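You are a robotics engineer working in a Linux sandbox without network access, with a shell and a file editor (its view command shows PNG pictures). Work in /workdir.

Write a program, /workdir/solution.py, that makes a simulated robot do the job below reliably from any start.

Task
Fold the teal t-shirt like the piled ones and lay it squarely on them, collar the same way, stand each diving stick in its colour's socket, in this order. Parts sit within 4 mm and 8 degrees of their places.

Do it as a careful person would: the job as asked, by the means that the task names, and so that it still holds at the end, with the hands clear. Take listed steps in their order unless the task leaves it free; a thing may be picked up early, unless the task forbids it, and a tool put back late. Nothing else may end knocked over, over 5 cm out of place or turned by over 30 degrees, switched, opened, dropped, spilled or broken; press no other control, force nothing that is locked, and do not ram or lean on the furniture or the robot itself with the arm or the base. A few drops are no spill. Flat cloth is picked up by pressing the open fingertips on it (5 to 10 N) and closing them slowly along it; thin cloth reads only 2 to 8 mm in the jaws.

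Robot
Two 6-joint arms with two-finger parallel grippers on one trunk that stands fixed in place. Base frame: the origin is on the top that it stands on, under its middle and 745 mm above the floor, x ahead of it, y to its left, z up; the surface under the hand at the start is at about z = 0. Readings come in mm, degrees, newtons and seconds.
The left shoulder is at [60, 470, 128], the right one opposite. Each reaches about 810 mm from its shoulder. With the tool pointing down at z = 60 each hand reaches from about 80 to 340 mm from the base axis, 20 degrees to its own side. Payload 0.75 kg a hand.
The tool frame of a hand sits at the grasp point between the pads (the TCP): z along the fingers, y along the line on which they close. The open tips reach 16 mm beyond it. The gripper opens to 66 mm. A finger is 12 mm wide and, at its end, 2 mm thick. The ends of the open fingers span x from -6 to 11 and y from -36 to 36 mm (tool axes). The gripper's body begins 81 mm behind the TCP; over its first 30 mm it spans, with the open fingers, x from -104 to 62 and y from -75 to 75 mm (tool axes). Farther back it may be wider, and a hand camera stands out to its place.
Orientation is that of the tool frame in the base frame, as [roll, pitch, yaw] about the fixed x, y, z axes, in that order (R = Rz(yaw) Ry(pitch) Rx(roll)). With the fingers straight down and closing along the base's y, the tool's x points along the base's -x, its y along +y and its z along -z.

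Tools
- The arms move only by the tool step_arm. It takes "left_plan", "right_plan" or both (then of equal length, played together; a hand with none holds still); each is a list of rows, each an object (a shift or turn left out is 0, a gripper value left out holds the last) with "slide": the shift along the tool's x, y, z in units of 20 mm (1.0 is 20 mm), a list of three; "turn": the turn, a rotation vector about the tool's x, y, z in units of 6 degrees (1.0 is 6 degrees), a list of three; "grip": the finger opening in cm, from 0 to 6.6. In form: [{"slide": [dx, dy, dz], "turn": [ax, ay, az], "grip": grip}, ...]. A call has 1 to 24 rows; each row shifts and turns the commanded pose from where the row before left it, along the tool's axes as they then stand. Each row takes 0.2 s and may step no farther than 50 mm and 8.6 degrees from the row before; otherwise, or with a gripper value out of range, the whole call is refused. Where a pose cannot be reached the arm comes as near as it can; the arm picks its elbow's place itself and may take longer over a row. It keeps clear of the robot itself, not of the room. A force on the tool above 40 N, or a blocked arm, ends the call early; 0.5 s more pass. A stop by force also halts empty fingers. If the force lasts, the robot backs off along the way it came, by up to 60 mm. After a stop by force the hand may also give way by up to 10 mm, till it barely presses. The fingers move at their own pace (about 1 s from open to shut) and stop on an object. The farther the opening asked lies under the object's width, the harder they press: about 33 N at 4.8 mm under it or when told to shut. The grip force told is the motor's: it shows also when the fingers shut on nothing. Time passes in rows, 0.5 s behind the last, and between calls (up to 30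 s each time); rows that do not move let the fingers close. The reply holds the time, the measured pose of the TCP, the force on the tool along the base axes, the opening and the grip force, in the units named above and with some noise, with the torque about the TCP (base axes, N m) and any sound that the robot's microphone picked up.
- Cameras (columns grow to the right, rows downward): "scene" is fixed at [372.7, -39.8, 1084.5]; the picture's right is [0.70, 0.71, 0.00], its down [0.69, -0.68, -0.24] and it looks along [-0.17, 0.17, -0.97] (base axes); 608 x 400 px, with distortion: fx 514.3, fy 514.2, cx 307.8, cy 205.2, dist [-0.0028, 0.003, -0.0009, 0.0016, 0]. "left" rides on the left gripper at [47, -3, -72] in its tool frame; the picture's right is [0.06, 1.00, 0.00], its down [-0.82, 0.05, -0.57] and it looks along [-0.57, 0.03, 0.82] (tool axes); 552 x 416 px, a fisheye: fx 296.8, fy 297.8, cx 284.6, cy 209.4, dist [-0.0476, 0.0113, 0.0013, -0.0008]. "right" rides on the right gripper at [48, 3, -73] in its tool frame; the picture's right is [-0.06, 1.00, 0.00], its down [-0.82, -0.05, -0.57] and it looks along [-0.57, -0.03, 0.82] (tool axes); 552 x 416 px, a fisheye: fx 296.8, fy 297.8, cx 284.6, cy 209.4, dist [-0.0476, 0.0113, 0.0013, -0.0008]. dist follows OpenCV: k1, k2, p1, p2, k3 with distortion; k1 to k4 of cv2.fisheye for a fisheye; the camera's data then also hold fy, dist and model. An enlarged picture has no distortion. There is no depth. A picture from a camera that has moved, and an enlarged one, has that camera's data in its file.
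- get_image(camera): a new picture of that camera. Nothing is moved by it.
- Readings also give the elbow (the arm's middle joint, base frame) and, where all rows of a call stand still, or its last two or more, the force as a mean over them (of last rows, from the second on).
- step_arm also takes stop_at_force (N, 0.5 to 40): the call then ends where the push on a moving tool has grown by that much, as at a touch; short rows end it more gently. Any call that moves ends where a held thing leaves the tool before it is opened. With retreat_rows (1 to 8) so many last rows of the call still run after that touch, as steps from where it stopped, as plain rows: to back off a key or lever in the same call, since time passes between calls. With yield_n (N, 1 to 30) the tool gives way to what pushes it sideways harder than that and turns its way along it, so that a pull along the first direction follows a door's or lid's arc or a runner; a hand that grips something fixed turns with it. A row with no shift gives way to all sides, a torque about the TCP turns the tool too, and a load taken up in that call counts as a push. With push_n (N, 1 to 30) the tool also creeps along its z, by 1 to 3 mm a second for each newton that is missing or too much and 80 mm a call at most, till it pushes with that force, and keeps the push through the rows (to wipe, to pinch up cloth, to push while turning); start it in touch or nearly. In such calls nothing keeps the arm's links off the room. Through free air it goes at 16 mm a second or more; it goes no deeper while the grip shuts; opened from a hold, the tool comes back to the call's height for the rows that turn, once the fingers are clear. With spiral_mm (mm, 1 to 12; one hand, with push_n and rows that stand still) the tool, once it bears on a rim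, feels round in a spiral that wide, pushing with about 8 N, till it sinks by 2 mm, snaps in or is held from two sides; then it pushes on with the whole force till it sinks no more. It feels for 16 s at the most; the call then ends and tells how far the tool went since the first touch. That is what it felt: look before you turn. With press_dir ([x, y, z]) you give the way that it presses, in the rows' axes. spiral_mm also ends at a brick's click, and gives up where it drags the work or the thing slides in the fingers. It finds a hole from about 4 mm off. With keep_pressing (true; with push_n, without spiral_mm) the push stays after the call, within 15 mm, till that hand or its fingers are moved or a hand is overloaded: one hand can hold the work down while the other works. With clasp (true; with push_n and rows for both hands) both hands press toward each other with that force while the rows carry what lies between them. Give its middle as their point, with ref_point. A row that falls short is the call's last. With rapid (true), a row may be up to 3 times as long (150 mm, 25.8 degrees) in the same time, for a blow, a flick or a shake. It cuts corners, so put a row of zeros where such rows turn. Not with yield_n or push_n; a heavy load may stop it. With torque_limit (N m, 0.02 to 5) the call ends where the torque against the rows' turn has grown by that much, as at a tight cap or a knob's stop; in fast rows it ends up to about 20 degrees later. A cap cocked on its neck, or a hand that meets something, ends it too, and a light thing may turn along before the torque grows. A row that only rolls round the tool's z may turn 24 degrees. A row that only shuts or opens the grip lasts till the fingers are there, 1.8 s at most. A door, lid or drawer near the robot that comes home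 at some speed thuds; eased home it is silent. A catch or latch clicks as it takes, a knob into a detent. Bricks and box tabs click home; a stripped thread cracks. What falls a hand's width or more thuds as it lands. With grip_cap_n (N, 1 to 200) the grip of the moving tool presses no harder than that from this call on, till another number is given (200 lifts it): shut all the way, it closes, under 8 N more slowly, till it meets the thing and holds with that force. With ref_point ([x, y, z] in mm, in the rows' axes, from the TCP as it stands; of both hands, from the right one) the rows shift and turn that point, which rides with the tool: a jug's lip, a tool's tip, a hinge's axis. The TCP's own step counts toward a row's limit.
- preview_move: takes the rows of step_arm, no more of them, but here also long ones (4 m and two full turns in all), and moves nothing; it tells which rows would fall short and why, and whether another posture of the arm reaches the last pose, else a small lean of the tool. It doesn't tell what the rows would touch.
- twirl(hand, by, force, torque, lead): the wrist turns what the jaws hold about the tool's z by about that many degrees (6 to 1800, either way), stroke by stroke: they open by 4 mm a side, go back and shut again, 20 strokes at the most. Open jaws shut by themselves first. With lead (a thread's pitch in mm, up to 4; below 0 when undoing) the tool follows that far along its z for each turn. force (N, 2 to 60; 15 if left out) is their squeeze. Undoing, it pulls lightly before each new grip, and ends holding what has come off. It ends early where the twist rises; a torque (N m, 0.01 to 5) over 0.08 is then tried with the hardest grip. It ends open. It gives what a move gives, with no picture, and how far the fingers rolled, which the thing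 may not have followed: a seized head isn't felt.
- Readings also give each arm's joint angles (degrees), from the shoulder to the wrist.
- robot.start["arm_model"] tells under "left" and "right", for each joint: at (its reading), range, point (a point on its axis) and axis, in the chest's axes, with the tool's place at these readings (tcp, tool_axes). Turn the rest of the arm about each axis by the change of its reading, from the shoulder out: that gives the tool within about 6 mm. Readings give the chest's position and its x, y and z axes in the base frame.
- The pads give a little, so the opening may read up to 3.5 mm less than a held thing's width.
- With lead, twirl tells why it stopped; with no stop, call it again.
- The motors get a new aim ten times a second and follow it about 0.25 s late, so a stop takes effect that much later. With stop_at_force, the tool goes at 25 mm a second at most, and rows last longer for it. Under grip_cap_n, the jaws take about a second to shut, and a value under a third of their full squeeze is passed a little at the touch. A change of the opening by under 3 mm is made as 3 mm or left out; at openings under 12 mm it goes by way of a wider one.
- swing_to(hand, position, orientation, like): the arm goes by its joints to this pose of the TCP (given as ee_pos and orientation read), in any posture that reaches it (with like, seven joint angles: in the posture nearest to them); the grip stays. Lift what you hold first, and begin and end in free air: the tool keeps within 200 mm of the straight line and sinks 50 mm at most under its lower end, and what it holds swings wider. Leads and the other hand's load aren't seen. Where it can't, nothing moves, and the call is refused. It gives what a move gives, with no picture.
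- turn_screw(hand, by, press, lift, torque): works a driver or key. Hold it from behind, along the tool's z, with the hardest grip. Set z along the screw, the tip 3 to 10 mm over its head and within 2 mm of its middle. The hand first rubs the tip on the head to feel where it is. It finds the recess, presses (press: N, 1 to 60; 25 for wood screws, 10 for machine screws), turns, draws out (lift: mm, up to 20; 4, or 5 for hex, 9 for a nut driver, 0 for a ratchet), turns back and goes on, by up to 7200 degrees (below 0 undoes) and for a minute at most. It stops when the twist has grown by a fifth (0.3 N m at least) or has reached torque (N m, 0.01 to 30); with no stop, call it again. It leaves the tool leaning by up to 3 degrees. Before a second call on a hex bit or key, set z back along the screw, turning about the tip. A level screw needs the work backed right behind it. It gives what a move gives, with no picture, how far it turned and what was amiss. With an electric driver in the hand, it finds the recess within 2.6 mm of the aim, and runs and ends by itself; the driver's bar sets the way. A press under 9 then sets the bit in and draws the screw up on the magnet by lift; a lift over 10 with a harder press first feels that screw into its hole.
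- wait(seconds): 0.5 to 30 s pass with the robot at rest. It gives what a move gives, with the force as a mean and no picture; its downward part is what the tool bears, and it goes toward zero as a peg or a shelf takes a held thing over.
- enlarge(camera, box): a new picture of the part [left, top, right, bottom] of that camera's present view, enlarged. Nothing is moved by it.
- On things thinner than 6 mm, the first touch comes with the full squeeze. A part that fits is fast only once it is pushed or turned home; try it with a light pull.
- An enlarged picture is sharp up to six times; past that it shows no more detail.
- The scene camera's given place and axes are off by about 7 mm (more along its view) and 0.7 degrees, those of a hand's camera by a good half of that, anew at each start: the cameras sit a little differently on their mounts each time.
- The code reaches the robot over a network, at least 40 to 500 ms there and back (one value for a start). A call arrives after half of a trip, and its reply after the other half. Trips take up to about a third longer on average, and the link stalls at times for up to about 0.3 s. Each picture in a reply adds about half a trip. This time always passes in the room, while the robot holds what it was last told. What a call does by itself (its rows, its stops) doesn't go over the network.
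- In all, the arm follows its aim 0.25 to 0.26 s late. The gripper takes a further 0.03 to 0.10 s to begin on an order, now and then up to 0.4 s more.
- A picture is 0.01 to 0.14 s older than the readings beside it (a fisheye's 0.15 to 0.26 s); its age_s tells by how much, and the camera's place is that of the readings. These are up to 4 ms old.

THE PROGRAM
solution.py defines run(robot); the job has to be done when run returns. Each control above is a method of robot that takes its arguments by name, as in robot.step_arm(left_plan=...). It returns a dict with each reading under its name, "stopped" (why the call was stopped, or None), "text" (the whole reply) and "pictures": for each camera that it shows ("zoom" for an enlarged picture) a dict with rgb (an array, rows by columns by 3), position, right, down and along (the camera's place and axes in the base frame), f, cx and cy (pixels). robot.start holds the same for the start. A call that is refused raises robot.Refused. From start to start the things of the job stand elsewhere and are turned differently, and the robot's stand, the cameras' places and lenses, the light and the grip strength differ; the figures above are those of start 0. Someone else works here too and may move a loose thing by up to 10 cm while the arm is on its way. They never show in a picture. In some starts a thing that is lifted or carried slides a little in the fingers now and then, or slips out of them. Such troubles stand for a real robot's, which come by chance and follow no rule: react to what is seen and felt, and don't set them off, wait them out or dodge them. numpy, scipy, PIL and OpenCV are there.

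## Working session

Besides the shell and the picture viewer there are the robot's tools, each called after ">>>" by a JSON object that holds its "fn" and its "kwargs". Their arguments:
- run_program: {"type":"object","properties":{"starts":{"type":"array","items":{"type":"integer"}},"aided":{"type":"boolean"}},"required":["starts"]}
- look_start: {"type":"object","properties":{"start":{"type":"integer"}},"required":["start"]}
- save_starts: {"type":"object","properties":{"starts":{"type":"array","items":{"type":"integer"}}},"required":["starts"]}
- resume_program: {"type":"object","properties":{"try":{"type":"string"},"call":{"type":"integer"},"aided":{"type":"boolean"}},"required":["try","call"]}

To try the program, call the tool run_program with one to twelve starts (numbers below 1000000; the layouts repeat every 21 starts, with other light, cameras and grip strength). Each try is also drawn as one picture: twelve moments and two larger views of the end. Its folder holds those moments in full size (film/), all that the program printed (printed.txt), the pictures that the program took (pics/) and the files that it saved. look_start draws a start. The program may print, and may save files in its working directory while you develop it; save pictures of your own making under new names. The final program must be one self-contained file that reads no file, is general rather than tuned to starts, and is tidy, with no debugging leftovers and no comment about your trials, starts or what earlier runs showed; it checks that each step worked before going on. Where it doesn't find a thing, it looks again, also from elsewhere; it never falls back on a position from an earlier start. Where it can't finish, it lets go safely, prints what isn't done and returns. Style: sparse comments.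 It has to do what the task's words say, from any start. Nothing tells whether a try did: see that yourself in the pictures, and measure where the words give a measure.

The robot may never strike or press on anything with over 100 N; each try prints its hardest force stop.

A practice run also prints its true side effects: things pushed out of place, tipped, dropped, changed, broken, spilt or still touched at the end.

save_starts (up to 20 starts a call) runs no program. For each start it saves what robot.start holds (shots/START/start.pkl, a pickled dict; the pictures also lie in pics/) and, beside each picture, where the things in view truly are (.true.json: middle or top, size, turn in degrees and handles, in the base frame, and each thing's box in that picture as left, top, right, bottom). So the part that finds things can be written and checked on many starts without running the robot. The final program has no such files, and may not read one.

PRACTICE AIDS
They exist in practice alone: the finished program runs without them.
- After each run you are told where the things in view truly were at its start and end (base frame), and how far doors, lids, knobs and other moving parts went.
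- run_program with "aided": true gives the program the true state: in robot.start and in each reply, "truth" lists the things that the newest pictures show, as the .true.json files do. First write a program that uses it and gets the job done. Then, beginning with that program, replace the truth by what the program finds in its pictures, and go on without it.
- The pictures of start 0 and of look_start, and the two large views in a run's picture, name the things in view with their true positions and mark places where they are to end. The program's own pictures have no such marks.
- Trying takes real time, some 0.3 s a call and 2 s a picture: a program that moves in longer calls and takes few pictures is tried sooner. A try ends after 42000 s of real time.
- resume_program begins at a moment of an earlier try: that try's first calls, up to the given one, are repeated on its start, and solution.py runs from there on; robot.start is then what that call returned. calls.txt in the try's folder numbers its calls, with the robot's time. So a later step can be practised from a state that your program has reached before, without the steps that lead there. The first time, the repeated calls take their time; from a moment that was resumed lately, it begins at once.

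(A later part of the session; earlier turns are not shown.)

```bash
cd /workdir/dev; cat src/d_cloth.py; cat src/z_main.py; cat ed.py
```

```text
# ---------------------------------------------------------------- handling cloth

DIPS = (-10, 5, 20, 30, 38, 44, 50, 56, 62, 70, 80, 90, 100, 110, 125, 140, 155, 170)
LEANS = vec(list(itertools.product(range(-60, 61, 15), DIPS, range(-80, 81, 20))))
LEAN_FRAMES = vec([aim(twist, dip) @ spin("x", side) for twist, dip, side in LEANS])
TRAIL, COMB = 40.0, 35.0
V = dict(first=30, line=68, sleeve=80, over=34, comb=35)  #D


class Upset(Trouble):
    """The cloth has slipped, or is not where it was seen."""


def off_pile(pile, points):
    s, w = np.moveaxis(pile.local(points), -1, 0)
    return np.maximum(np.abs(s - PILE_LENGTH / 2) - PILE_LENGTH / 2, np.abs(w) - PILE_WIDTH / 2)


class Hands:
    """Pinches cloth, carries it and lets it go. Places are those of the fingertips.

    A grip is a point of the cloth's edge and the direction along which the fingers are to close.
    """

    def __init__(self, rig, pile, refuge, table_end):
        self.rig, self.pile, self.refuge, self.table_end = rig, pile, refuge, table_end

    def spot(self, shirt, edge, depth):
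        """Where to pinch: that far inside the edge, clear of the pile's side and of the table's end."""
        depth = min(depth, shirt.depths.max())
        places, deeper = DESK.xy[shirt.depths >= depth], shirt.depths[shirt.depths >= depth] - depth
        cost = (norm(places - edge, axis=1) + 1.5 * deeper + 120 * (np.abs(off_pile(self.pile, places) - 4) < 18)
                + 60 * (places[:, 0] > self.table_end - 14))
        p = places[(cost < cost.min() + 3) & (norm(places - places[cost.argmin()], axis=1) < 18)].mean(0)
        return at(p, PILE_TOP * (off_pile(self.pile, p) < 0))

    def attitudes(self, hand, path, azimuths, partner=None, last_axis=None):
        """Cost and tool frames of the smoothest clear way along a path that begins with a pinch."""
        arm, steps, total, before = self.rig.arms[hand], [], None, None
        for i, tips in enumerate(path):
            frames = spin("z", azimuths[i]) @ LEAN_FRAMES
            places = tips - frames[..., 2] * TIP
            q, ok = arm.comfortable(places, frames)
            hull = hull_of(places, frames)
            gaps = [arm.room(places, frames) - 8, (hull[..., 2] - PILE_TOP * (off_pile(self.pile, hull) < 12)).min(1)]
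            if partner is not None:
                gaps.append((((tips + partner[i]) / 2 - hull) @ unit(partner[i] - tips)).min(1) * 1.5 + 6)
            cost = ((((LEANS - (0, 90, 0)) / (25, 45, 40 if i else 1)) ** 2).sum(1) + 200 * ~ok
                    + 100 * (gaps[0] < 0) + 100 * (gaps[1] < 10) + (np.maximum(22 - vec(gaps), 0) ** 2).sum(0) / 30
                    + np.maximum(42 - q[:, 2], 0) ** 2 / 40)
            if last_axis is not None and i == len(path) - 1:
                cost += 25 * ((frames[..., 2] - last_axis) ** 2).sum(1)
            keep = np.argsort(cost)[:400]
            state = np.c_[q[keep, 3:] / 35, frames[keep].reshape(-1, 9) * 2]
            sums = total[:, None] + cdist(before, state, "sqeuclidean") if i else np.zeros((1, len(keep)))
            steps.append((frames[keep], sums.argmin(0)))
            total, before = sums.min(0) + cost[keep], state
        chosen, k = [], total.argmin()
        for frames, links in reversed(steps):
            chosen.insert(0, frames[k])
            k = links[k]
        return total.min(), chosen

    def gets_at(self, hand, place, closing):
        return min(self.attitudes(hand, [place + UP * 6], [closing + flip])[0] for flip in (90, -90)) < 100

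    def transport(self, shirt, grips, legs, opening, depth, stride, turning=False):
        """Pinch, follow each leg's waypoints (a place for each hand), and let go.

        Where the cloth is turned over, the fingers trail at the end and comb out the pinched edge.
        """
        path, ends = [vec([self.spot(shirt, edge, depth) + UP * 6 for edge, _ in grips.values()])], [1]
        for leg in legs:
            for point in vec(leg).reshape(len(leg), -1, 3):
                path += list(np.linspace(path[-1], point, int(norm(point - path[-1], axis=1).max() / 70) + 2)[1:])
            ends.append(len(path))
        path = vec(path)
        path[1:, :, 2] = np.maximum(path[1:, :, 2], (PILE_TOP + 14) * (off_pile(self.pile, path[1:]) < 25))
        line, onward = heading((path[:, 0] - path[:, -1]).T), at(unit((path[-1] - path[-3])[0, :2]), 0)
        last_axis = aim(heading(-onward), 90 - TRAIL)[:, 2] if turning else None
        poses = {}
        for k, (hand, (_, closing)) in enumerate(grips.items()):
            partner = path[:, 1 - k] if len(grips) > 1 else None
            cost, frames = min((self.attitudes(hand, path[:, k], closing + flip + line - line[0], partner, last_axis)
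                                for flip in (90, -90)), key=lambda option: option[0])
            poses[hand] = [by_tips(p, frame) for p, frame in zip(path[:, k], frames)]
            self.rig.log('  plan', hand, 'cost', cost, 'far', round(self.rig.arms[hand].distance(path[0, k])), 'dips', [round(np.degrees(np.arcsin(-f[2, 2]))) for f in frames], 'trail', round(np.degrees(np.arcsin(frames[-1][:, 2] @ -onward))))  #D
        self.pinch(shirt, grips, {h: poses[h][0][1] for h in grips}, opening, depth)
        for i, j in zip(ends, ends[1:]):
            self.carry({h: [(p + UP * 5 * (i == 1), f) for p, f in poses[h][i:j]] for h in grips},
                       stride=stride, rest=3 * (j < len(path)))
        self.rig.settle(6, 1, **{h: poses[h][-1] for h in grips})
        self.rig.log('   goal', *[path[-1, k] for k in range(len(grips))], 'off', *[self.rig.tips(h) - path[-1, k] for k, h in enumerate(grips)])  #D
        self.release(list(grips), opening * 0.75, onward * COMB * turning)

    def pinch(self, shirt, grips, frames, opening, depth):
        rig, seen = self.rig, {}

        def lowered(hand, cloth):
            frame = frames[hand]
            return by_tips(self.spot(cloth, grips[hand][0], depth) + UP * (2 + 9 * abs(frame[2, 0])), frame)

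        if not all(rig.arms[hand].reaches(lowered(hand, shirt)) for hand in grips):
            raise Upset("the cloth lies out of reach")
        for hand in sorted(grips, reverse=True):
            p, frame = lowered(hand, shirt)
            rig.move(**{hand: (p - frame[:, 2] * 40 + UP * 45, frame, opening)}, rest=1)
            seen[hand] = revised(shirt, rig.look(hand), shirt.height)
            rig.log('  hover', hand, 'edge off', seen[hand].depth(grips[hand][0]), 'shift', (lowered(hand, seen[hand])[0] - p)[:2])  #D
            if abs(seen[hand].depth(grips[hand][0])) > 26:
                self.withdraw(list(seen))
                raise Upset("the shirt has been moved")
        empty = list(grips)
        for _ in range(3):
            poses = {hand: lowered(hand, seen[hand]) for hand in empty}
            rig.move(**{h: [(p + UP * 25, frame, opening), (p, frame)] for h, (p, frame) in poses.items()})
            if any(norm(rig.pose(h)[0] - p) > 35 for h, (p, _) in poses.items()):
                rig.state('astray', poses)  #D
                break
            for hand, (p, _) in poses.items():
                rig.log('   want', hand, tips_of(poses[hand]), 'at', rig.tips(hand))  #D
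                self.close_on(hand, p, opening)
            empty = [hand for hand in empty if not self.holds(hand)]
            if not empty:
                return
            depth, opening = depth + 7, min(opening + 14, 60)
            rig.grip(empty, opening, 1)
            rig.move(**{hand: (rig.pose(hand)[0] + UP * 30, frames[hand]) for hand in empty})
        self.release(list(grips), opening)
        raise Upset("the fingers did not take the cloth")

    def close_on(self, hand, goal, opening):
        """Press the open fingertips on the cloth and close them along it."""
        rig = self.rig
        here, frame = rig.pose(hand)
        off = at(goal - here, 0)
        rows = [row(frame.T @ off * min(1, 15 / (norm(off) + 1e-9)))] + [row()] * (4 + int(abs(here[2] - goal[2]) / 6))
        rows += [row(((-1) ** i, 0, 0), opening=opening * i / 4) for i in (3, 2, 1, 0)]
        done = rig.step({hand: rows}, push_n=6, press_dir=(frame.T @ -UP).tolist())
        rig.state('shut', [hand])  #D
        if not done or rig.last[hand + "_grasp_force"] < 3:
            rig.grip([hand], 0, 1)
            rig.state('shut again', [hand])  #D
        for _ in range(2):
            if rig.last[hand + "_grasp_force"] < 6.5 and 0.9 < rig.width(hand) < 5.5:
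                rig.step({hand: [row((1, 0, 0), opening=rig.width(hand)), row((-1, 0, 0), opening=0)]})
                rig.state('shut anew', [hand])  #D

    def holds(self, hand):
        return 0.9 < self.rig.width(hand) < 14

    def carry(self, poses, **options):
        done = self.rig.move(**poses, **options)
        self.rig.state('carried', poses)  #D
        if not done or not all(self.holds(hand) for hand in poses):
            self.put_down(list(poses))
            raise Upset("the shirt slipped out of the fingers")

    def put_down(self, hands):
        """Lay what still hangs from a hand on the free part of the table, with the held corner drawn out."""
        rig, holding = self.rig, [hand for hand in hands if self.holds(hand)][-1:]
        self.release([hand for hand in hands if hand not in holding], 40)
        for hand in holding:
            height, toward = rig.tips(hand)[2], rig.arms[hand].toward(self.refuge)
            if height > 150:
                rig.move(**{h: park(rig, h) for h in hands if h != hand})
                rig.move(**{hand: [by_tips(at(self.refuge + bearing(toward) * ahead, z), aim(toward, dip))
                                   for ahead, z, dip in ((60, height + 60, 25), (20, 160, 40), (-110, 60, 55))]})
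            self.release([hand], 40)

    def release(self, hands, opening, onward=0):
        if hands:
            self.rig.grip(hands, opening, 1)
            self.withdraw(hands, onward)

    def withdraw(self, hands, onward=0):
        away = {}
        for hand in hands:
            p, frame = self.rig.pose(hand)
            if self.rig.arms[hand].room(p + onward, frame) > 0:
                p = p + onward
            back = p - frame[:, 2] * 25 + UP * 25
            away[hand] = [(p, frame), (back, frame), (at(back - frame[:, 2] * 30, max(back[2] + 40, 160)), frame, 66)]
        self.rig.move(**away, stride=32)


# ---------------------------------------------------------------- the job

def stand_clear(rig):
    """Open the fingers and take both hands out of the way."""
    for hand in ("right", "left"):
        p, frame = rig.pose(hand)
        if rig.width(hand) < 30:
            rig.grip([hand], 40, 1)
        rig.move(**{hand: [(at(p, max(p[2], 240)), frame), park(rig, hand)]})


def run(robot):
    rig, marks, shirt = Rig(robot), {}, None
    V.update(VARIANTS.get(int(os.getcwd().split('start')[-1]) % 21, {})); rig.log(V)  #D
    for part in ("t-shirt", "diving sticks"):
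        try:
            marks = marks or calibrate(rig)
            if part == "t-shirt":
                shirt = ShirtJob(rig, marks)
                shirt.run()
            else:
                StickJob(rig, marks, shirt and shirt.pile).run()
        except (Trouble, robot.Refused) as trouble:
            rig.log('TROUBLE', trouble)  #D
            print(f"Not done ({part}): {trouble}")
        except Exception as e:  #D
            import traceback; rig.log(traceback.format_exc()); print('EXC', repr(e)[:100], [(x.name, x.lineno) for x in traceback.extract_tb(e.__traceback__)][-2:])  #D
        stand_clear(rig)
    rig.log('END', [(n, t.get('centre'), t.get('tilt')) for n, t in rig.truth.items()])  #D


VARIANTS = {k: dict(first=f, line=l, sleeve=z, over=o) for k, (f, l, z, o) in {  #D
    0: (30, 68, 80, 34), 1: (0, 62, 76, 34), 2: (30, 62, 83, 40), 3: (0, 68, 76, 28), 5: (30, 68, 76, 40), 6: (30, 62, 80, 28),  #D
    8: (0, 62, 83, 34), 9: (30, 68, 83, 34), 10: (30, 62, 76, 34), 12: (0, 68, 80, 40), 16: (30, 56, 80, 34), 18: (0, 56, 76, 40)}.items()}  #D
def sub(f,a,b):
    s=open('/workdir/dev/src/'+f).read(); assert s.count(a)==1,(f,a,s.count(a)); open('/workdir/dev/src/'+f,'w').write(s.replace(a,b))
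def cut(f,a,b,new):
    s=open('/workdir/dev/src/'+f).read(); i=s.index(a); j=s.index(b,i) if b else len(s); open('/workdir/dev/src/'+f,'w').write(s[:i]+new+s[j:])
A,B,C,D,E,F,Z='a_core.py b_marks.py c_sight.py d_cloth.py e_shirt.py f_sticks.py z_main.py'.split()
```

```bash
cd /workdir/dev; cat src/a_core.py
```

```text
"""Fold the teal t-shirt onto the pile, then stand the diving sticks in their sockets.

Lengths are in mm, angles in degrees, places in the robot's base frame.
"""
import itertools

import cv2
import numpy as np
from scipy.ndimage import map_coordinates
from scipy.optimize import least_squares
from scipy.spatial.distance import cdist
from scipy.spatial.transform import Rotation
import os, pickle, time  #D


class Trouble(Exception):
    """A step that could not be carried out."""


# ---------------------------------------------------------------- geometry

def vec(*v):
    return np.array(v[0] if len(v) == 1 else v, float)


UP = vec(0, 0, 1)
TOOL = vec([[0, 0, 1], [0, 1, 0], [-1, 0, 0]])
TIP = 16.0
norm = np.linalg.norm


def unit(v):
    return vec(v) / (norm(v) + 1e-12)


def at(p, z):
    return vec(p[0], p[1], z)


def heading(v):
    return np.degrees(np.arctan2(v[1], v[0]))


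def bearing(angle):
    return vec(np.cos(np.radians(angle)), np.sin(np.radians(angle)))


def left_of(v):
    return vec(-v[1], v[0])


def wrap(angle, period=360):
    return (angle + period / 2) % period - period / 2


def spin(axis, angle):
    c, s = np.cos(np.radians(angle)), np.sin(np.radians(angle))
    if axis == "x":
        return np.array([[1, 0, 0], [0, c, -s], [0, s, c]])
    if axis == "y":
        return np.array([[c, 0, s], [0, 1, 0], [-s, 0, c]])
    return np.array([[c, -s, 0], [s, c, 0], [0, 0, 1]])


def turned(rotvec):
    return cv2.Rodrigues(np.radians(rotvec))[0]


def turn_between(a, b):
    """Rotation vector from frame a to frame b, in the axes of a."""
    return np.degrees(cv2.Rodrigues(a.T @ b)[0].ravel())


def aim(azimuth, dip, roll=0.0):
    """Tool frame pointing to an azimuth and below level; at roll 0 the camera is underneath."""
    return spin("z", azimuth) @ spin("y", dip) @ spin("x", roll) @ TOOL


def blend(a, b, t):
    return a[0] + (b[0] - a[0]) * t, a[1] @ turned(turn_between(a[1], b[1]) * t)


def along_path(poses, t):
    i = min(int(t * (len(poses) - 1)), len(poses) - 2)
    return blend(poses[i], poses[i + 1], t * (len(poses) - 1) - i)


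def by_tips(tips, frame):
    return vec(tips) - frame[:, 2] * TIP, frame


def tips_of(pose):
    return pose[0] + pose[1][:, 2] * TIP


class Frame:
    """A place and a direction on the table; s runs along the direction and w to its left."""

    def __init__(self, origin, angle):
        self.origin, self.angle = vec(origin[:2]), float(angle)
        self.axes = vec(bearing(angle), bearing(angle + 90))

    def place(self, s, w):
        return self.origin + vec(s, w) @ self.axes

    def places(self, points):
        return self.origin + vec(points) @ self.axes

    def local(self, points):
        return (vec(points)[..., :2] - self.origin) @ self.axes.T


# ---------------------------------------------------------------- arms

def clearance(pose, points, opening):
    """Least distance of the points from the gripper's body and fingers."""
    x, y, z = ((points - pose[0]) @ pose[1]).T
    y, back = np.abs(y), np.clip(-z + TIP, 0, 97) / 97
    body = np.maximum.reduce([-104 - x, x - 62, y - 75, z + 81, -260 - z])
    camera = np.maximum.reduce([np.abs(x - 47) - 18, y - 20, np.abs(z + 76) - 16])
    fingers = np.maximum.reduce([np.abs(x - 2) - 9 - 16 * back, y - opening / 2 - 3 - 40 * back,
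                                 opening / 2 - 8 - y, z - TIP, -81 - z])
    return min(body.min(), camera.min(), fingers.min() + 8)


HULL = vec([(x, y, z) for z in (-81, -125) for x in (-104, -50, 5, 62) for y in (-75, -38, 0, 38, 75)
            if x in (-104, 62) or abs(y) == 75]
           + [(x * i + 2, y * j, z) for x, y, z in ((10, 32, -20), (15, 50, -55), (50, 50, -200))
              for i in (1, -1) for j in (1, -1)] + [(65, 20, -64), (65, -20, -64)])


def hull_of(places, frames):
    return places[..., None, :] + HULL @ np.swapaxes(frames, -1, -2)


class Arm:
    """Kinematics of one arm. `error` holds its joint offsets and its camera's mounting error."""

    UPPER, FORE, HAND, BEND = 305.9, 300.0, 199.7, 11.3
    LOW = vec(-172, -101, 6, -172, -101, -172)
    HIGH = vec(172, 67, 174, 172, 122, 172)
    LEEWAY = sorted(itertools.product(range(-60, 61, 4), range(-80, 81, 10)), key=lambda o: abs(o[0]) + abs(o[1]))

    def __init__(self, name, start):
        self.name = name
        self.shoulder = vec(start["chest position"]) + start["arm_model"][name]["point"][1]
        self.mirror = np.diag([1.0, -1.0 if name == "left" else 1.0, 1.0])
        self.error = np.zeros(12)

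    def forward(self, q):
        base, lean = spin("z", q[0]), np.radians(q[1] + self.BEND)
        fore = base @ spin("y", q[1] + q[2] - 90)
        frame = fore @ spin("x", q[3]) @ spin("y", q[4]) @ spin("x", q[5]) @ TOOL
        p = base @ vec(np.sin(lean), 0, np.cos(lean)) * self.UPPER
        p += fore[:, 0] * self.FORE + frame[:, 2] * self.HAND
        return self.shoulder + self.mirror @ p, self.mirror @ frame @ self.mirror

    def solve(self, places, frames):
        """Joint angles of stacked poses with the wrist bent either way, and which of these are in range."""
        frames = self.mirror @ frames @ self.mirror
        x, y, z = ((places - self.shoulder) @ self.mirror - frames[..., 2] * self.HAND).T
        r, waist = np.hypot(x, y), np.arctan2(y, x)
        d = np.hypot(r, z)
        lean = np.arctan2(r, z) - np.arccos(np.clip(
            (self.UPPER ** 2 + d * d - self.FORE ** 2) / (2 * self.UPPER * d), -1, 1))
        rise = np.arctan2(z - self.UPPER * np.cos(lean), r - self.UPPER * np.sin(lean))
        cw, sw, cr, sr = np.cos(waist), np.sin(waist), np.cos(rise), np.sin(rise)
        fore = vec([[cw * cr, sw * cr, sr], [-sw, cw, 0 * r], [-cw * sr, -sw * sr, cr]]).transpose(2, 0, 1)
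        m = (fore @ frames @ TOOL.T).transpose(1, 2, 0)
        lean -= np.radians(self.BEND)
        q = np.degrees([[waist, lean, np.pi / 2 - lean - rise, np.arctan2(s * m[1, 0], -s * m[2, 0]),
                         s * np.arccos(np.clip(m[0, 0], -1, 1)), np.arctan2(s * m[0, 1], s * m[0, 2])]
                        for s in (1, -1)]).transpose(0, 2, 1)
        return q, ((q >= self.LOW) & (q <= self.HIGH)).all(2) & (110 < d) & (d < self.UPPER + self.FORE - 9) & (r > 60)

    def inverse(self, pose, near=np.zeros(6)):
        q, ok = self.solve(pose[0][None], pose[1][None])
        return min(q[ok], key=lambda q: np.abs(q - near)[3:] @ [2, 1, 1], default=None)

    def shifted(self, pose, q, offsets):
        """A pose that rides on the tool at joint angles q, once these are changed by offsets."""
        (p0, f0), (p1, f1) = self.forward(q), self.forward(q + offsets)
        return p1 + f1 @ f0.T @ (pose[0] - p0), f1 @ f0.T @ pose[1]

    def toward(self, p):
        return heading(vec(p[:2]) - self.shoulder[:2])

    def distance(self, p):
        return norm(vec(p[:2]) - self.shoulder[:2])

    def comfortable(self, places, frames):
        """Joint angles of stacked poses, and which of them leave some room at every joint."""
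        q, ok = self.solve(places, frames)
        plain = np.abs(q[..., 3]).argmin(0), np.arange(len(places))
        q, ok = q[plain], ok[plain]
        _, _, elbow, roll, bend, twist = np.abs(q).T
        return q, ok & (elbow < 166) & (bend < 118) & (twist < 160) & ((bend > 18) | (roll < 8))

    def room(self, places, frames):
        """How far the hand and the forearm keep from the mast, and the hand from the arm's own foot."""
        hull = hull_of(places, frames)
        mast = norm(hull[..., :2], axis=-1) - np.where(hull[..., 2] < 130, 48, 22)
        foot = norm(hull[..., :2] - self.shoulder[:2], axis=-1) - np.where(hull[..., 2] < 200, 62, 0)
        tips, body = ((places + frames[..., 2] * z - at(self.shoulder, 0))[..., None, :] for z in (TIP, -100))
        spare = np.minimum(norm(body[..., :2], axis=-1) - 170 - np.minimum(norm((tips - body)[..., :2], axis=-1) / 2, 27),
                           norm(tips[..., :2], axis=-1) - 145)
        low = 8 + 2 * spare + 3 * np.maximum(body[..., 2] - 155, 0)
        wrist = (places - frames[..., 2] * self.HAND - self.shoulder)[..., None, :2]
        forearm = norm(self.shoulder[:2] + wrist * np.linspace(0.6, 1, 11)[:, None], axis=-1) - 60
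        return np.concatenate([mast, foot, low, forearm], -1).min(-1)

    def easy(self, pose, room=40):
        q, ok = self.comfortable(pose[0][None], pose[1][None])
        return ok[0] and q[0, 0] < 88 and self.room(*pose) > room

    def reaches(self, pose):
        out = at(bearing(self.toward(pose[0])), 0)
        return self.inverse((pose[0] - out * 10, pose[1])) is not None and self.room(pose[0] + out * 10, pose[1]) > 0

    def nearest(self, pose, near):
        """The pose itself or, out of reach, one that leans and shifts as little as it must; and its joints."""
        out = at(bearing(self.toward(pose[0])), 0)
        for lean, shift in self.LEEWAY:
            option = pose[0] + out * shift, turned(np.cross(UP, out) * lean) @ pose[1]
            q = self.inverse(option, near)
            if q is not None:
                return option, q
        raise Trouble(f"the {self.name} hand cannot reach {pose[0].round()}")

    def route(self, q, start, end):
        """Poses from start to end: straight where the joints and the mast allow it, else in a bow or by the joints."""
        steps = np.linspace(0, 1, int(4 + norm(end[0] - start[0]) / 20 + norm(turn_between(start[1], end[1])) / 5))[1:]
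        places, frames = (vec(part) for part in zip(*(blend(start, end, t) for t in steps)))
        needed = min(30, self.room(*start) - 4, self.room(*end) - 4)
        for bow in (0, 50, 100, 150):
            bowed = places + np.outer(np.sin(steps * np.pi), (bow, 0, 0))
            if self.room(bowed, frames).min() < needed:
                continue
            now = q
            for i, (options, ok) in enumerate(zip(*(np.swapaxes(a, 0, 1) for a in self.solve(bowed, frames)))):
                step = min(options[ok], key=lambda o: np.abs(o - now).max(), default=None)
                if step is not None and (np.abs(step - now).max() < 30 or max(abs(now[4]), abs(step[4])) < 12):
                    now = step
                elif i > 1:
                    break
            else:
                return list(zip(bowed, frames)), now
        goal = self.nearest(end, q)[1]
        return [self.forward(q + (goal - q) * t) for t in np.linspace(0, 1, 31)[1:]], goal


# ---------------------------------------------------------------- pictures

WOOD = vec(155, 125, 90)
COLOURS = {  # hue range, least saturation
    "pink": (315, 352, 0.33), "red": (354, 373, 0.55), "yellow": (38, 62, 0.60),
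    "green": (85, 145, 0.33), "blue": (215, 245, 0.35), "purple": (255, 300, 0.35),
    "teal": (160, 208, 0.27),
}
FINGER = vec([3, 30, 19], [12, 30, 19], [12, 38, 19], [18, 80, -45], [-20, 85, -81], [-20, 33, -65], [-8, 30, 0])


class Grid:
    """A top view's raster: rows run along x, columns along y."""

    def __init__(self, low, high, step):
        self.low, self.step = vec(low[:2]), step
        self.xy = np.stack(np.meshgrid(np.arange(low[0], high[0], step), np.arange(low[1], high[1], step),
                                       indexing="ij"), -1)
        self.shape = self.xy.shape[:2]

    def places(self, pixels):
        return self.low + vec(pixels).reshape(-1, 2)[:, ::-1] * self.step

    def pixels(self, places):
        return (((vec(places)[..., :2] - self.low) / self.step)[..., ::-1]).round().astype(np.int32)

    def fill(self, polygon):
        return cv2.fillPoly(np.zeros(self.shape, np.uint8), [self.pixels(polygon)], 1) > 0

    def disc(self, diameter):
        return cv2.getStructuringElement(cv2.MORPH_ELLIPSE, (int(diameter / self.step) | 1,) * 2)

    def outlines(self, mask):
        found = cv2.findContours(mask.astype(np.uint8), cv2.RETR_EXTERNAL, cv2.CHAIN_APPROX_NONE)[0]
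        return [self.places(c) for c in sorted(found, key=cv2.contourArea, reverse=True)]


class View:
    """A hand camera's picture, with the fingers masked out."""

    def __init__(self, picture, arm, q, tool, opening=66):
        self.picture, self.arm, self.q = picture, arm, q
        self.given = vec(picture["position"]), np.column_stack([picture[k] for k in ("right", "down", "along")])
        self.clear = np.zeros(picture["rgb"].shape[:2], np.uint8)
        cv2.circle(self.clear, (round(picture["cx"]), round(picture["cy"])), round(picture["f"]), 1, -1)
        self.clear[[0, -1]] = self.clear[:, [0, -1]] = 0
        edge = np.vstack([np.linspace(a, b, 8) for a, b in zip(FINGER, np.roll(FINGER, -1, 0))])
        edge[:, 1] -= (66 - opening) / 2
        for side in (1, -1):
            outline = self.pixels(tool[0] + (edge * [1, side, 1]) @ tool[1].T, self.given)
            cv2.fillPoly(self.clear, [outline.round().astype(np.int32)], 0)
        self.rgb = picture["rgb"].astype(np.float32)

    def pose(self, error=None):
        error = self.arm.error if error is None else error
        p, frame = self.arm.shifted(self.given, self.q, error[:6])
        return p + frame @ error[6:9], frame @ turned(error[9:])

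    def pixels(self, points, pose=None):
        p, frame = pose or self.pose()
        x, y, z = ((vec(points).reshape(-1, 3) - p) @ frame).T
        r = np.hypot(x, y) + 1e-9
        angle = np.minimum(np.arctan2(r, z), 1.7)
        scale = angle * np.polyval([*self.picture["dist"][3::-1], 1], angle ** 2) / r
        return np.column_stack([x * scale * self.picture["f"] + self.picture["cx"],
                                y * scale * self.picture["fy"] + self.picture["cy"]])

    def sample(self, points):
        """The colours seen at a raster of places, and which of them are in sight."""
        uv = self.pixels(points).astype(np.float32).reshape(*points.shape[:2], 2)
        return (cv2.remap(self.rgb, uv, None, cv2.INTER_LINEAR),
                cv2.remap(self.clear, uv, None, cv2.INTER_NEAREST) > 0)

    def top(self, grid, z):
        return self.sample(np.dstack([grid.xy, np.full(grid.shape, z)]))

    def balance(self, gain):
        """White-balance on the table's wood, or with the given gain where little of it shows."""
        rgb, seen = self.top(Grid((120, -700), (500, 600), 10), 0)
        hue, saturation, value = cv2.cvtColor(rgb, cv2.COLOR_RGB2HSV).transpose(2, 0, 1)
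        wood = seen & (np.abs(hue - 32) < 12) & (np.abs(saturation - 0.42) < 0.2) & (value > 20) & (value < 250)
        if wood.sum() > 300:
            gain = WOOD / np.median(rgb[wood], 0)
        self.rgb = (self.rgb * gain).astype(np.float32)
        return gain


def coloured(rgb, name, strictness=1.0):
    hue, saturation, value = cv2.cvtColor(rgb, cv2.COLOR_RGB2HSV).transpose(2, 0, 1)
    low, high, least = COLOURS[name]
    return ((hue - low) % 360 < high - low) & (saturation > least * strictness) & (value > 22)


def tidy(mask, grid, specks, gaps):
    mask = cv2.morphologyEx(mask.astype(np.uint8), cv2.MORPH_OPEN, grid.disc(specks))
    return cv2.morphologyEx(mask, cv2.MORPH_CLOSE, grid.disc(gaps)) > 0


def measure(outline):
    """Middle, long direction, length, width and area of an outline's convex hull."""
    hull = cv2.convexHull(outline.astype(np.float32))
    m = cv2.moments(hull)
    if m["m00"] < 1:
        return outline[0], vec(1, 0), 0.0, 0.0, 0.0
    along = bearing(heading((m["mu20"] - m["mu02"], 2 * m["mu11"])) / 2)
    return (vec(m["m10"], m["m01"]) / m["m00"], along, np.ptp(outline @ along),
            np.ptp(outline @ left_of(along)), m["m00"])


# ---------------------------------------------------------------- robot

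class Rig:
    """Moves the hands and takes pictures. Poses are true ones, corrected by the arms' calibration."""

    def __init__(self, robot):
        self.robot, self.last = robot, robot.start
        self.arms = {name: Arm(name, robot.start) for name in ("left", "right")}
        self.gain = {name: np.ones(3) for name in self.arms}
        self.calls, self.t0, self.truth = 0, time.time(), {t['name']: t for t in robot.start.get('truth', [])}  #D

    def log(self, *a):  #D
        with open('log.txt', 'a') as f:  #D
            print(f'[{self.calls} t={self.last["t"]} r={time.time() - self.t0:.0f}]', *[np.round(x, 1).tolist() if isinstance(x, (np.ndarray, float)) else x for x in a], file=f)  #D

    def state(self, tag, hands=('left', 'right')):  #D
        self.log(tag, *[f"{h[0]}:{tips_of(self.pose(h)).round().astype(int).tolist()} F{self.force(h).round().astype(int).tolist()} w{self.width(h)} g{self.last[h + '_grasp_force']}" for h in hands], (self.last['stopped'] or '')[:200])  #D

    def joints(self, hand):
        return np.delete(vec(self.last[hand + "_joint angles"]), 2)

    def read_pose(self, hand):
        roll, pitch, yaw = self.last[hand + "_orientation"]
        return vec(self.last[hand + "_ee_pos"]), spin("z", yaw) @ spin("y", pitch) @ spin("x", roll)

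    def pose(self, hand):
        arm = self.arms[hand]
        return arm.shifted(self.read_pose(hand), self.joints(hand), arm.error[:6])

    def tips(self, hand):
        return tips_of(self.pose(hand))

    def width(self, hand):
        return self.last[hand + "_width"]

    def force(self, hand):
        return vec(self.last[hand + "_contact_force"])

    def step(self, plans, **options):
        """Play rows; tells whether they ran to their end."""
        for i in range(0, len(next(iter(plans.values()))), 24):
            self.last = self.robot.step_arm(**{h + "_plan": rows[i:i + 24] for h, rows in plans.items()}, **options)
            self.calls += 1  #D
            self.truth.update({t['name']: t for t in self.last.get('truth', [])})  #D
            if self.last["stopped"]:
                self.state('STOP', plans)  #D
                return False
        return True

    def move(self, left=None, right=None, stride=47, rest=0, **options):
        """Take each hand through its waypoints (place, frame[, opening]); both keep in step."""
        ways = {h: w if isinstance(w, list) else [w] for h, w in (("left", left), ("right", right)) if w is not None}
        if not ways:
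            return True
        for hand in ways:
            self.unlock(hand)
        start, tracks, openings, share = {h: self.read_pose(h) for h in ways}, {}, {}, np.linspace(0, 1, 25)[1:]
        for hand, points in ways.items():
            arm, q, track = self.arms[hand], self.joints(hand), [start[hand]]
            for point in points:
                end, goal = arm.nearest(point[:2], q)
                if norm(end[0] - point[0]) + norm(turn_between(end[1], point[1])) > 5: self.log('   nudged', hand, point[0], end[0], norm(turn_between(end[1], point[1])))  #D
                path, q = arm.route(q, track[-1], arm.shifted(end, goal, -arm.error[:6]))
                track += [along_path(track[-1:] + path, t) for t in share]
            tracks[hand], openings[hand] = track, [point[2:] for point in points]
        cost = np.max([[max(norm(a[0] - b[0]) / stride, norm(turn_between(a[1], b[1])) / 8.0, 1e-5)
                        for a, b in zip(track, track[1:])] for track in tracks.values()], 0)
        spent = np.r_[0, np.cumsum(cost)]
        times = np.interp(np.linspace(0, spent[-1], int(spent[-1]) + 2)[1:], spent, np.linspace(0, 1, len(spent)))
        plans = {}
        for hand, track in tracks.items():
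            poses = [start[hand]] + [along_path(track, t) for t in times]
            plans[hand] = [row(a[1].T @ (b[0] - a[0]), turn_between(a[1], b[1]),
                               *openings[hand][int(t * len(openings[hand]) - 1e-6)])
                           for a, b, t in zip(poses, poses[1:], times)] + [row()] * rest
        return self.step(plans, **options)

    def unlock(self, hand):
        """An elbow that has snapped straight only comes free in a move by the joints."""
        arm, q = self.arms[hand], self.joints(hand)
        if q[2] < arm.BEND - 3:
            self.log('UNLOCK', hand, q)  #D
            q[1:3] = q[1] - 35, 55
            place, frame = arm.forward(q)
            self.last = self.robot.swing_to(hand=hand, position=place.tolist(), like=np.insert(q, 2, 0).tolist(),
                                            orientation=Rotation.from_matrix(frame).as_euler("xyz", True).tolist())

    def settle(self, tolerance, tries, **goals):
        """Make up for the joints' sag and friction."""
        for _ in range(tries):
            off = {h: goal[:2] for h, goal in goals.items() if norm(self.pose(h)[0] - goal[0]) > tolerance}
            if not off or not self.move(**off):
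                break

    def grip(self, hands, opening, rows=3):
        return self.step({h: [row(opening=opening)] * rows for h in hands})

    def look(self, hand):
        r = self.robot.get_image(camera=hand)  #D
        self.calls += 1  #D
        self.truth.update({t['name']: t for t in r.get('truth', [])})  #D
        picture = r["pictures"][hand]  #D
        picture = self.robot.get_image(camera=hand)["pictures"][hand]  #F
        view = View(picture, self.arms[hand], self.joints(hand), self.read_pose(hand), self.width(hand))
        self.gain[hand] = view.balance(self.gain[hand])
        pickle.dump((picture, hand, self.joints(hand), self.read_pose(hand), self.arms[hand].error, self.gain[hand], self.truth, self.width(hand)), open(f'v{self.calls:03d}.pkl', 'wb'))  #D
        return view


def row(slide=(0, 0, 0.02), turn=(0, 0, 0), opening=None):
    step = {"slide": [float(x) / 20 for x in slide], "turn": [float(x) / 6 for x in turn]}
    return step if opening is None else {**step, "grip": float(opening) / 10}


def viewing_pose(arm, target, distance, swing=0.0, slant=0.0, roll=0.0):
    """Tool pose that has the target in the part of the picture that the fingers leave free.

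    The line of sight leans by slant from the vertical, away from the shoulder turned by swing.
    """
    azimuth = arm.toward(target) + swing
    sight = aim(azimuth, 90 - slant, roll)
    frame = sight @ spin("y", 15)
    return vec(target) - sight[:, 2] * distance - frame @ vec(47, 0, -72), frame
```

```bash
cd /workdir/dev; cat src/c_sight.py
```

```text
# ---------------------------------------------------------------- seeing the shirts

DESK = Grid((-100, -780), (660, 460), 2.0)
PILE_LENGTH, PILE_WIDTH, PILE_TOP = 229.0, 189.0, 42.0
NECKLINE = (0, 20, 35, 49, 60, 150), (0, 2, 8, 17, 8, -36)
NECK_DEPTH, NECK_POINT = 17.0, 49.0


def mosaic(views, grid, z):
    """Top view pieced together from the steepest sight of each spot, and where there is one."""
    rgb, best = np.zeros((*grid.shape, 3), np.float32), np.full(grid.shape, 0.55)
    for view in views:
        part, seen = view.top(grid, z)
        eye = view.pose()[0]
        steep = seen * (eye[2] - z) / np.hypot(norm(grid.xy - eye[:2], axis=2), eye[2] - z)
        better = steep > best
        rgb[better], best[better] = part[better], steep[better]
    return rgb, best > 0.55


def even(outline, step=2.0):
    """A closed outline, smoothed, counter-clockwise and with evenly spaced points."""
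    ring = sum(np.roll(outline, i, 0) for i in (-1, 0, 1)) / 3
    if cv2.contourArea(ring.astype(np.float32), oriented=True) < 0:
        ring = ring[::-1]
    ring = np.vstack([ring, ring[:1]])
    run = np.r_[0, np.cumsum(norm(np.diff(ring, axis=0), axis=1))]
    return np.column_stack([np.interp(np.arange(0, run[-1], step), run, ring[:, i]) for i in (0, 1)])


class Blob:
    """A thing's outline in a top view."""

    def __init__(self, outline, rgb, seen):
        self.rgb, self.seen, self.mask, self.outline = rgb, seen, DESK.fill(outline), even(outline)
        self.middle, self.area = DESK.xy[self.mask].mean(0), self.mask.sum() * DESK.step ** 2
        inside = cv2.erode(seen.astype(np.uint8), DESK.disc(10)) > 0
        self.cut = outline[~inside[tuple(DESK.pixels(outline).T[::-1])]]
        inner, outer = (cv2.distanceTransform(m.astype(np.uint8), cv2.DIST_L2, 5) for m in (self.mask, ~self.mask))
        self.depths = (inner - outer) * DESK.step

    def depth(self, p):
        return self.depths[tuple(DESK.pixels(p)[::-1])]

    def farthest(self, way, among=None):
        points = self.outline if among is None else self.outline[among]
        reach = points @ way
        middle = np.median(points[reach > reach.max() - 4], 0)
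        return points[np.argmin(norm(points - middle, axis=1))]

    def inset(self, p, depth):
        """The place nearest to p that lies that far inside the outline."""
        places = DESK.xy[self.depths >= min(depth, self.depths.max())]
        distances = norm(places - p, axis=1)
        return places[distances < distances.min() + 1].mean(0)

    def corners(self, bluntest=0.41, size=60):
        """Outline indices of the convex corners, with the share of a disc that each one fills."""
        disc = DESK.disc(size).astype(np.float32)
        cover = cv2.filter2D(self.mask.astype(np.float32), -1, disc / disc.sum())
        share = cover[tuple(DESK.pixels(self.outline).T[::-1])]
        share = sum(np.roll(share, i) for i in range(-2, 3)) / 5 + np.linspace(0, 1e-4, len(share))
        least = np.min([np.roll(share, i) for i in range(-17, 18) if i], 0)
        return [(i, share[i]) for i in np.flatnonzero((share < least) & (share < bluntest))]

    def stretch(self, i, j):
        """The outline from index i on to index j."""
        return np.roll(self.outline, -i, 0)[:(j - i) % len(self.outline) + 1]


def survey(rig, hand, spots, select, z, others=()):
    """Pictures from above until the thing that select() picks is seen whole; None if it is nowhere."""
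    views, spots, others, blob = [], list(spots), list(others), None
    for _ in range(10):
        views += [v for v in (look_at(rig, hand, at(spot, z), 400) for spot in spots) if v is not None]
        blob = select(views, *mosaic(views, DESK, z))
        if blob is not None and len(blob.cut) > 2 and len(views) < 7:
            spots = [blob.cut[np.argmin(norm(blob.cut - blob.cut.mean(0), axis=1))] + [7 * len(views), 0]]
        elif blob is None and others:
            spots = [others.pop(0)]
        else:
            break
    if blob is not None:
        blob.views, blob.height = views, z
        pickle.dump((np.clip(blob.rgb, 0, 255).astype(np.uint8), blob.outline, rig.truth.get('teal t-shirt'), z), open(f's{rig.calls:03d}.pkl', 'wb'))  #D
        rig.log('survey', hand, len(views), 'area', round(blob.area), 'cut', len(blob.cut))  #D
    return blob


def pick_shirt(views, rgb, seen):
    mask = tidy(coloured(rgb, "teal") & seen, DESK, 6, 10)
    blobs = [Blob(o, rgb, seen) for o in DESK.outlines(mask)[:4] if len(o) > 100]
    dark = [b for b in blobs if np.median(rgb[b.mask].max(1)) < 190 and b.middle[0] < 580 and b.area > 2500]
    return dark[0] if dark else None


def revised(shirt, view, z):
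    """The shirt's outline brought up to date with a close view of a part of it."""
    rgb, seen = view.top(DESK, z)
    eye, teal = view.pose()[0], coloured(rgb, "teal")
    seen &= (norm(DESK.xy - eye[:2], axis=2) < 2.2 * (eye[2] - z)) & (teal | (rgb.max(2) > 70))
    outlines = DESK.outlines(tidy(np.where(seen, teal, shirt.mask), DESK, 6, 10))
    return Blob(outlines[0], rgb, seen) if outlines else shirt


def find_peak(shirt):
    """The corner to lift a heap by: a sharp one that stands apart from the others, as the neck's points do."""
    corners = [(shirt.outline[i], share) for i, share in shirt.corners()]

    def merit(corner):
        apart = min([norm(p - corner[0]) for p, _ in corners if p is not corner[0]] + [130])
        return apart / 1200 + norm(corner[0] - shirt.middle) / 1500 - corner[1]

    find_peak.merits = sorted(round(merit(c), 3) for c in corners)[::-1]  #D
    return max(corners, key=merit)[0] if corners else shirt.farthest(vec(1, -1))


def find_hem(shirt, lane, right_corner=None):
    """The hem's left and right corner: the ends of a long straight edge on the near side."""
    best, hem = np.inf, None
    for (i, first), (j, second) in itertools.permutations(shirt.corners(), 2):
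        edge = shirt.stretch(i, j)
        chord = edge[-1] - edge[0]
        bend = np.abs((edge - edge[0]) @ left_of(unit(chord))).max()
        skew = abs(wrap(heading(chord) + 90 - lane.angle))
        expected = right_corner is None or norm(edge[-1] - right_corner) < 90
        if expected and 215 < norm(chord) < 335 and bend < 50 and skew < 60 and shirt.area > 60000:
            cost = (lane.local(edge[[0, -1]])[:, 0].mean() / 60 + (first + second) * 6 + bend / 30 + skew / 40
                    + abs(norm(chord) - 295) / 40)
            if cost < best:
                best, hem = cost, (edge[0], edge[-1])
    return hem


def find_collar(shirt, span, limit, near=None, radius=0.0, turn=0.0):
    """Frame between the neck's two points, facing out of the shirt; None if the outline has no such shape.

    The neckline and the shoulders are matched as far as span to either side, anywhere or close to the frame near.
    """
    w = np.r_[2:62:4, 66:span:8]
    shape = np.tile(np.interp(w, *NECKLINE), 2) + 1j * np.r_[w, -w]
    ring = shirt.outline @ (1, 1j)
    outward = np.angle((np.roll(ring, -25) - np.roll(ring, 25)) / 1j, deg=True)
    i, twist, out = np.mgrid[:len(ring), -12:13:2, -3:4:3].reshape(3, -1)
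    angles = outward[i] + twist
    ways = np.exp(1j * np.radians(angles))
    middles = ring[i] + ways * out
    allowed = np.ones(len(i), bool) if near is None else (
        (abs(middles + ways * NECK_DEPTH - complex(*near.origin)) < radius) & (abs(wrap(angles - near.angle)) < turn))
    points = (middles[allowed, None] + ways[allowed, None] * shape - complex(*DESK.low)) / DESK.step
    costs = np.minimum(np.abs(map_coordinates(shirt.depths, [points.real, points.imag], order=1, cval=8)), 8).mean(1)
    find_collar.best = costs.min(initial=np.inf)  #D
    if costs.min(initial=np.inf) > limit:
        return None
    best = np.flatnonzero(allowed)[costs.argmin()]
    origin = middles[best] + ways[best] * NECK_DEPTH
    return Frame((origin.real, origin.imag), angles[best])


def sun_print(rgb, seen):
    return tidy(coloured(rgb, "yellow") & seen, DESK, 30, 1)


def face_up(shirt):
    return (coloured(shirt.rgb, "yellow") & (shirt.depths > 12)).sum() * DESK.step ** 2 > 1500


def pick_pile(views, rgb, seen):
    """The pale blob round a yellow print."""
    _, saturation, value = cv2.cvtColor(rgb, cv2.COLOR_RGB2HSV).transpose(2, 0, 1)
    for sun in DESK.outlines(sun_print(rgb, seen))[:3]:
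        middle, _, length, width, _ = measure(sun)
        radius = norm(DESK.xy - middle, axis=2)
        about = seen & (radius > 55) & (radius < 110) & ~coloured(rgb, "teal")
        if not 45 < width < length + 1 < 100 or about.sum() < 3000:
            continue
        white, wood = np.percentile(saturation[about], 25), np.median(saturation[seen & (radius > 150)])
        pale = seen & (saturation < (white + wood) / 2) & (value > 0.55 * np.median(value[about]))
        mask = tidy(tidy((pale & (radius < 215)) | (radius < 46), DESK, 4, 16), DESK, 30, 1)
        for outline in DESK.outlines(mask):
            if white < wood - 0.1 and DESK.fill(outline)[radius < 3].all():
                blob = Blob(outline, rgb, seen)
                blob.print = middle
                return blob
    return None


def squared(outline, angle):
    """Frame at the middle of the near edge of the rectangle that fits an outline, and its length and width."""
    def sides(a):
        s, w = Frame((0, 0), a).local(outline).T
        return np.percentile(s, [6, 90]), np.percentile(w, [10, 90]), s, w

    def misfit(a):
        (near, far), (right, left), s, w = sides(a)
        return np.minimum(np.abs([s - near, s - far, w - right, w - left]).min(0), 8).mean()

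    angle = min(angle + np.arange(-30, 30, 0.5), key=misfit)
    (near, far), (right, left), _, _ = sides(angle)
    return Frame(Frame((0, 0), angle).place(near, (right + left) / 2), angle), far - near, left - right


def find_pile(rig, spot=vec(220, 80)):
    """The pile's frame: it starts in the middle of the collar edge and runs toward the fold."""
    for _ in range(4):
        blob = survey(rig, "left", [spot], pick_pile, PILE_TOP - 10, [(220, -60), (200, 220), (350, 80), (250, -220)])
        if blob is None:
            break
        frame, length, width = squared(blob.outline, heading(blob.print - blob.middle))
        rig.log('pile', frame.place(length / 2, 0), frame.angle, length, width, rig.truth.get('folded white t-shirt'))  #D
        if norm(blob.middle - spot) < 70 and abs(length - PILE_LENGTH) < 40 and abs(width - PILE_WIDTH) < 30:
            return Frame(frame.place(length + 5 - PILE_LENGTH, 0), frame.angle)
        spot = blob.middle + (0, 0 if norm(blob.middle - spot) > 30 else 45)
    raise Trouble("the pile was not found")


def table_edge(views):
    """How far ahead the table ends."""
    strip = Grid((420, -620), (660, -20), 2.0)
    rgb, seen = mosaic(views, strip, 0)
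    steps = norm(rgb[4:] - rgb[:-4], axis=2) * (seen[4:] & seen[:-4])
    strength = np.minimum(steps, 60).sum(1) / np.maximum((seen[4:] & seen[:-4]).sum(1), 40)
    return strip.xy[np.argmax(strength) + 2, 0, 0] if strength.max() > 22 else 600.0
```

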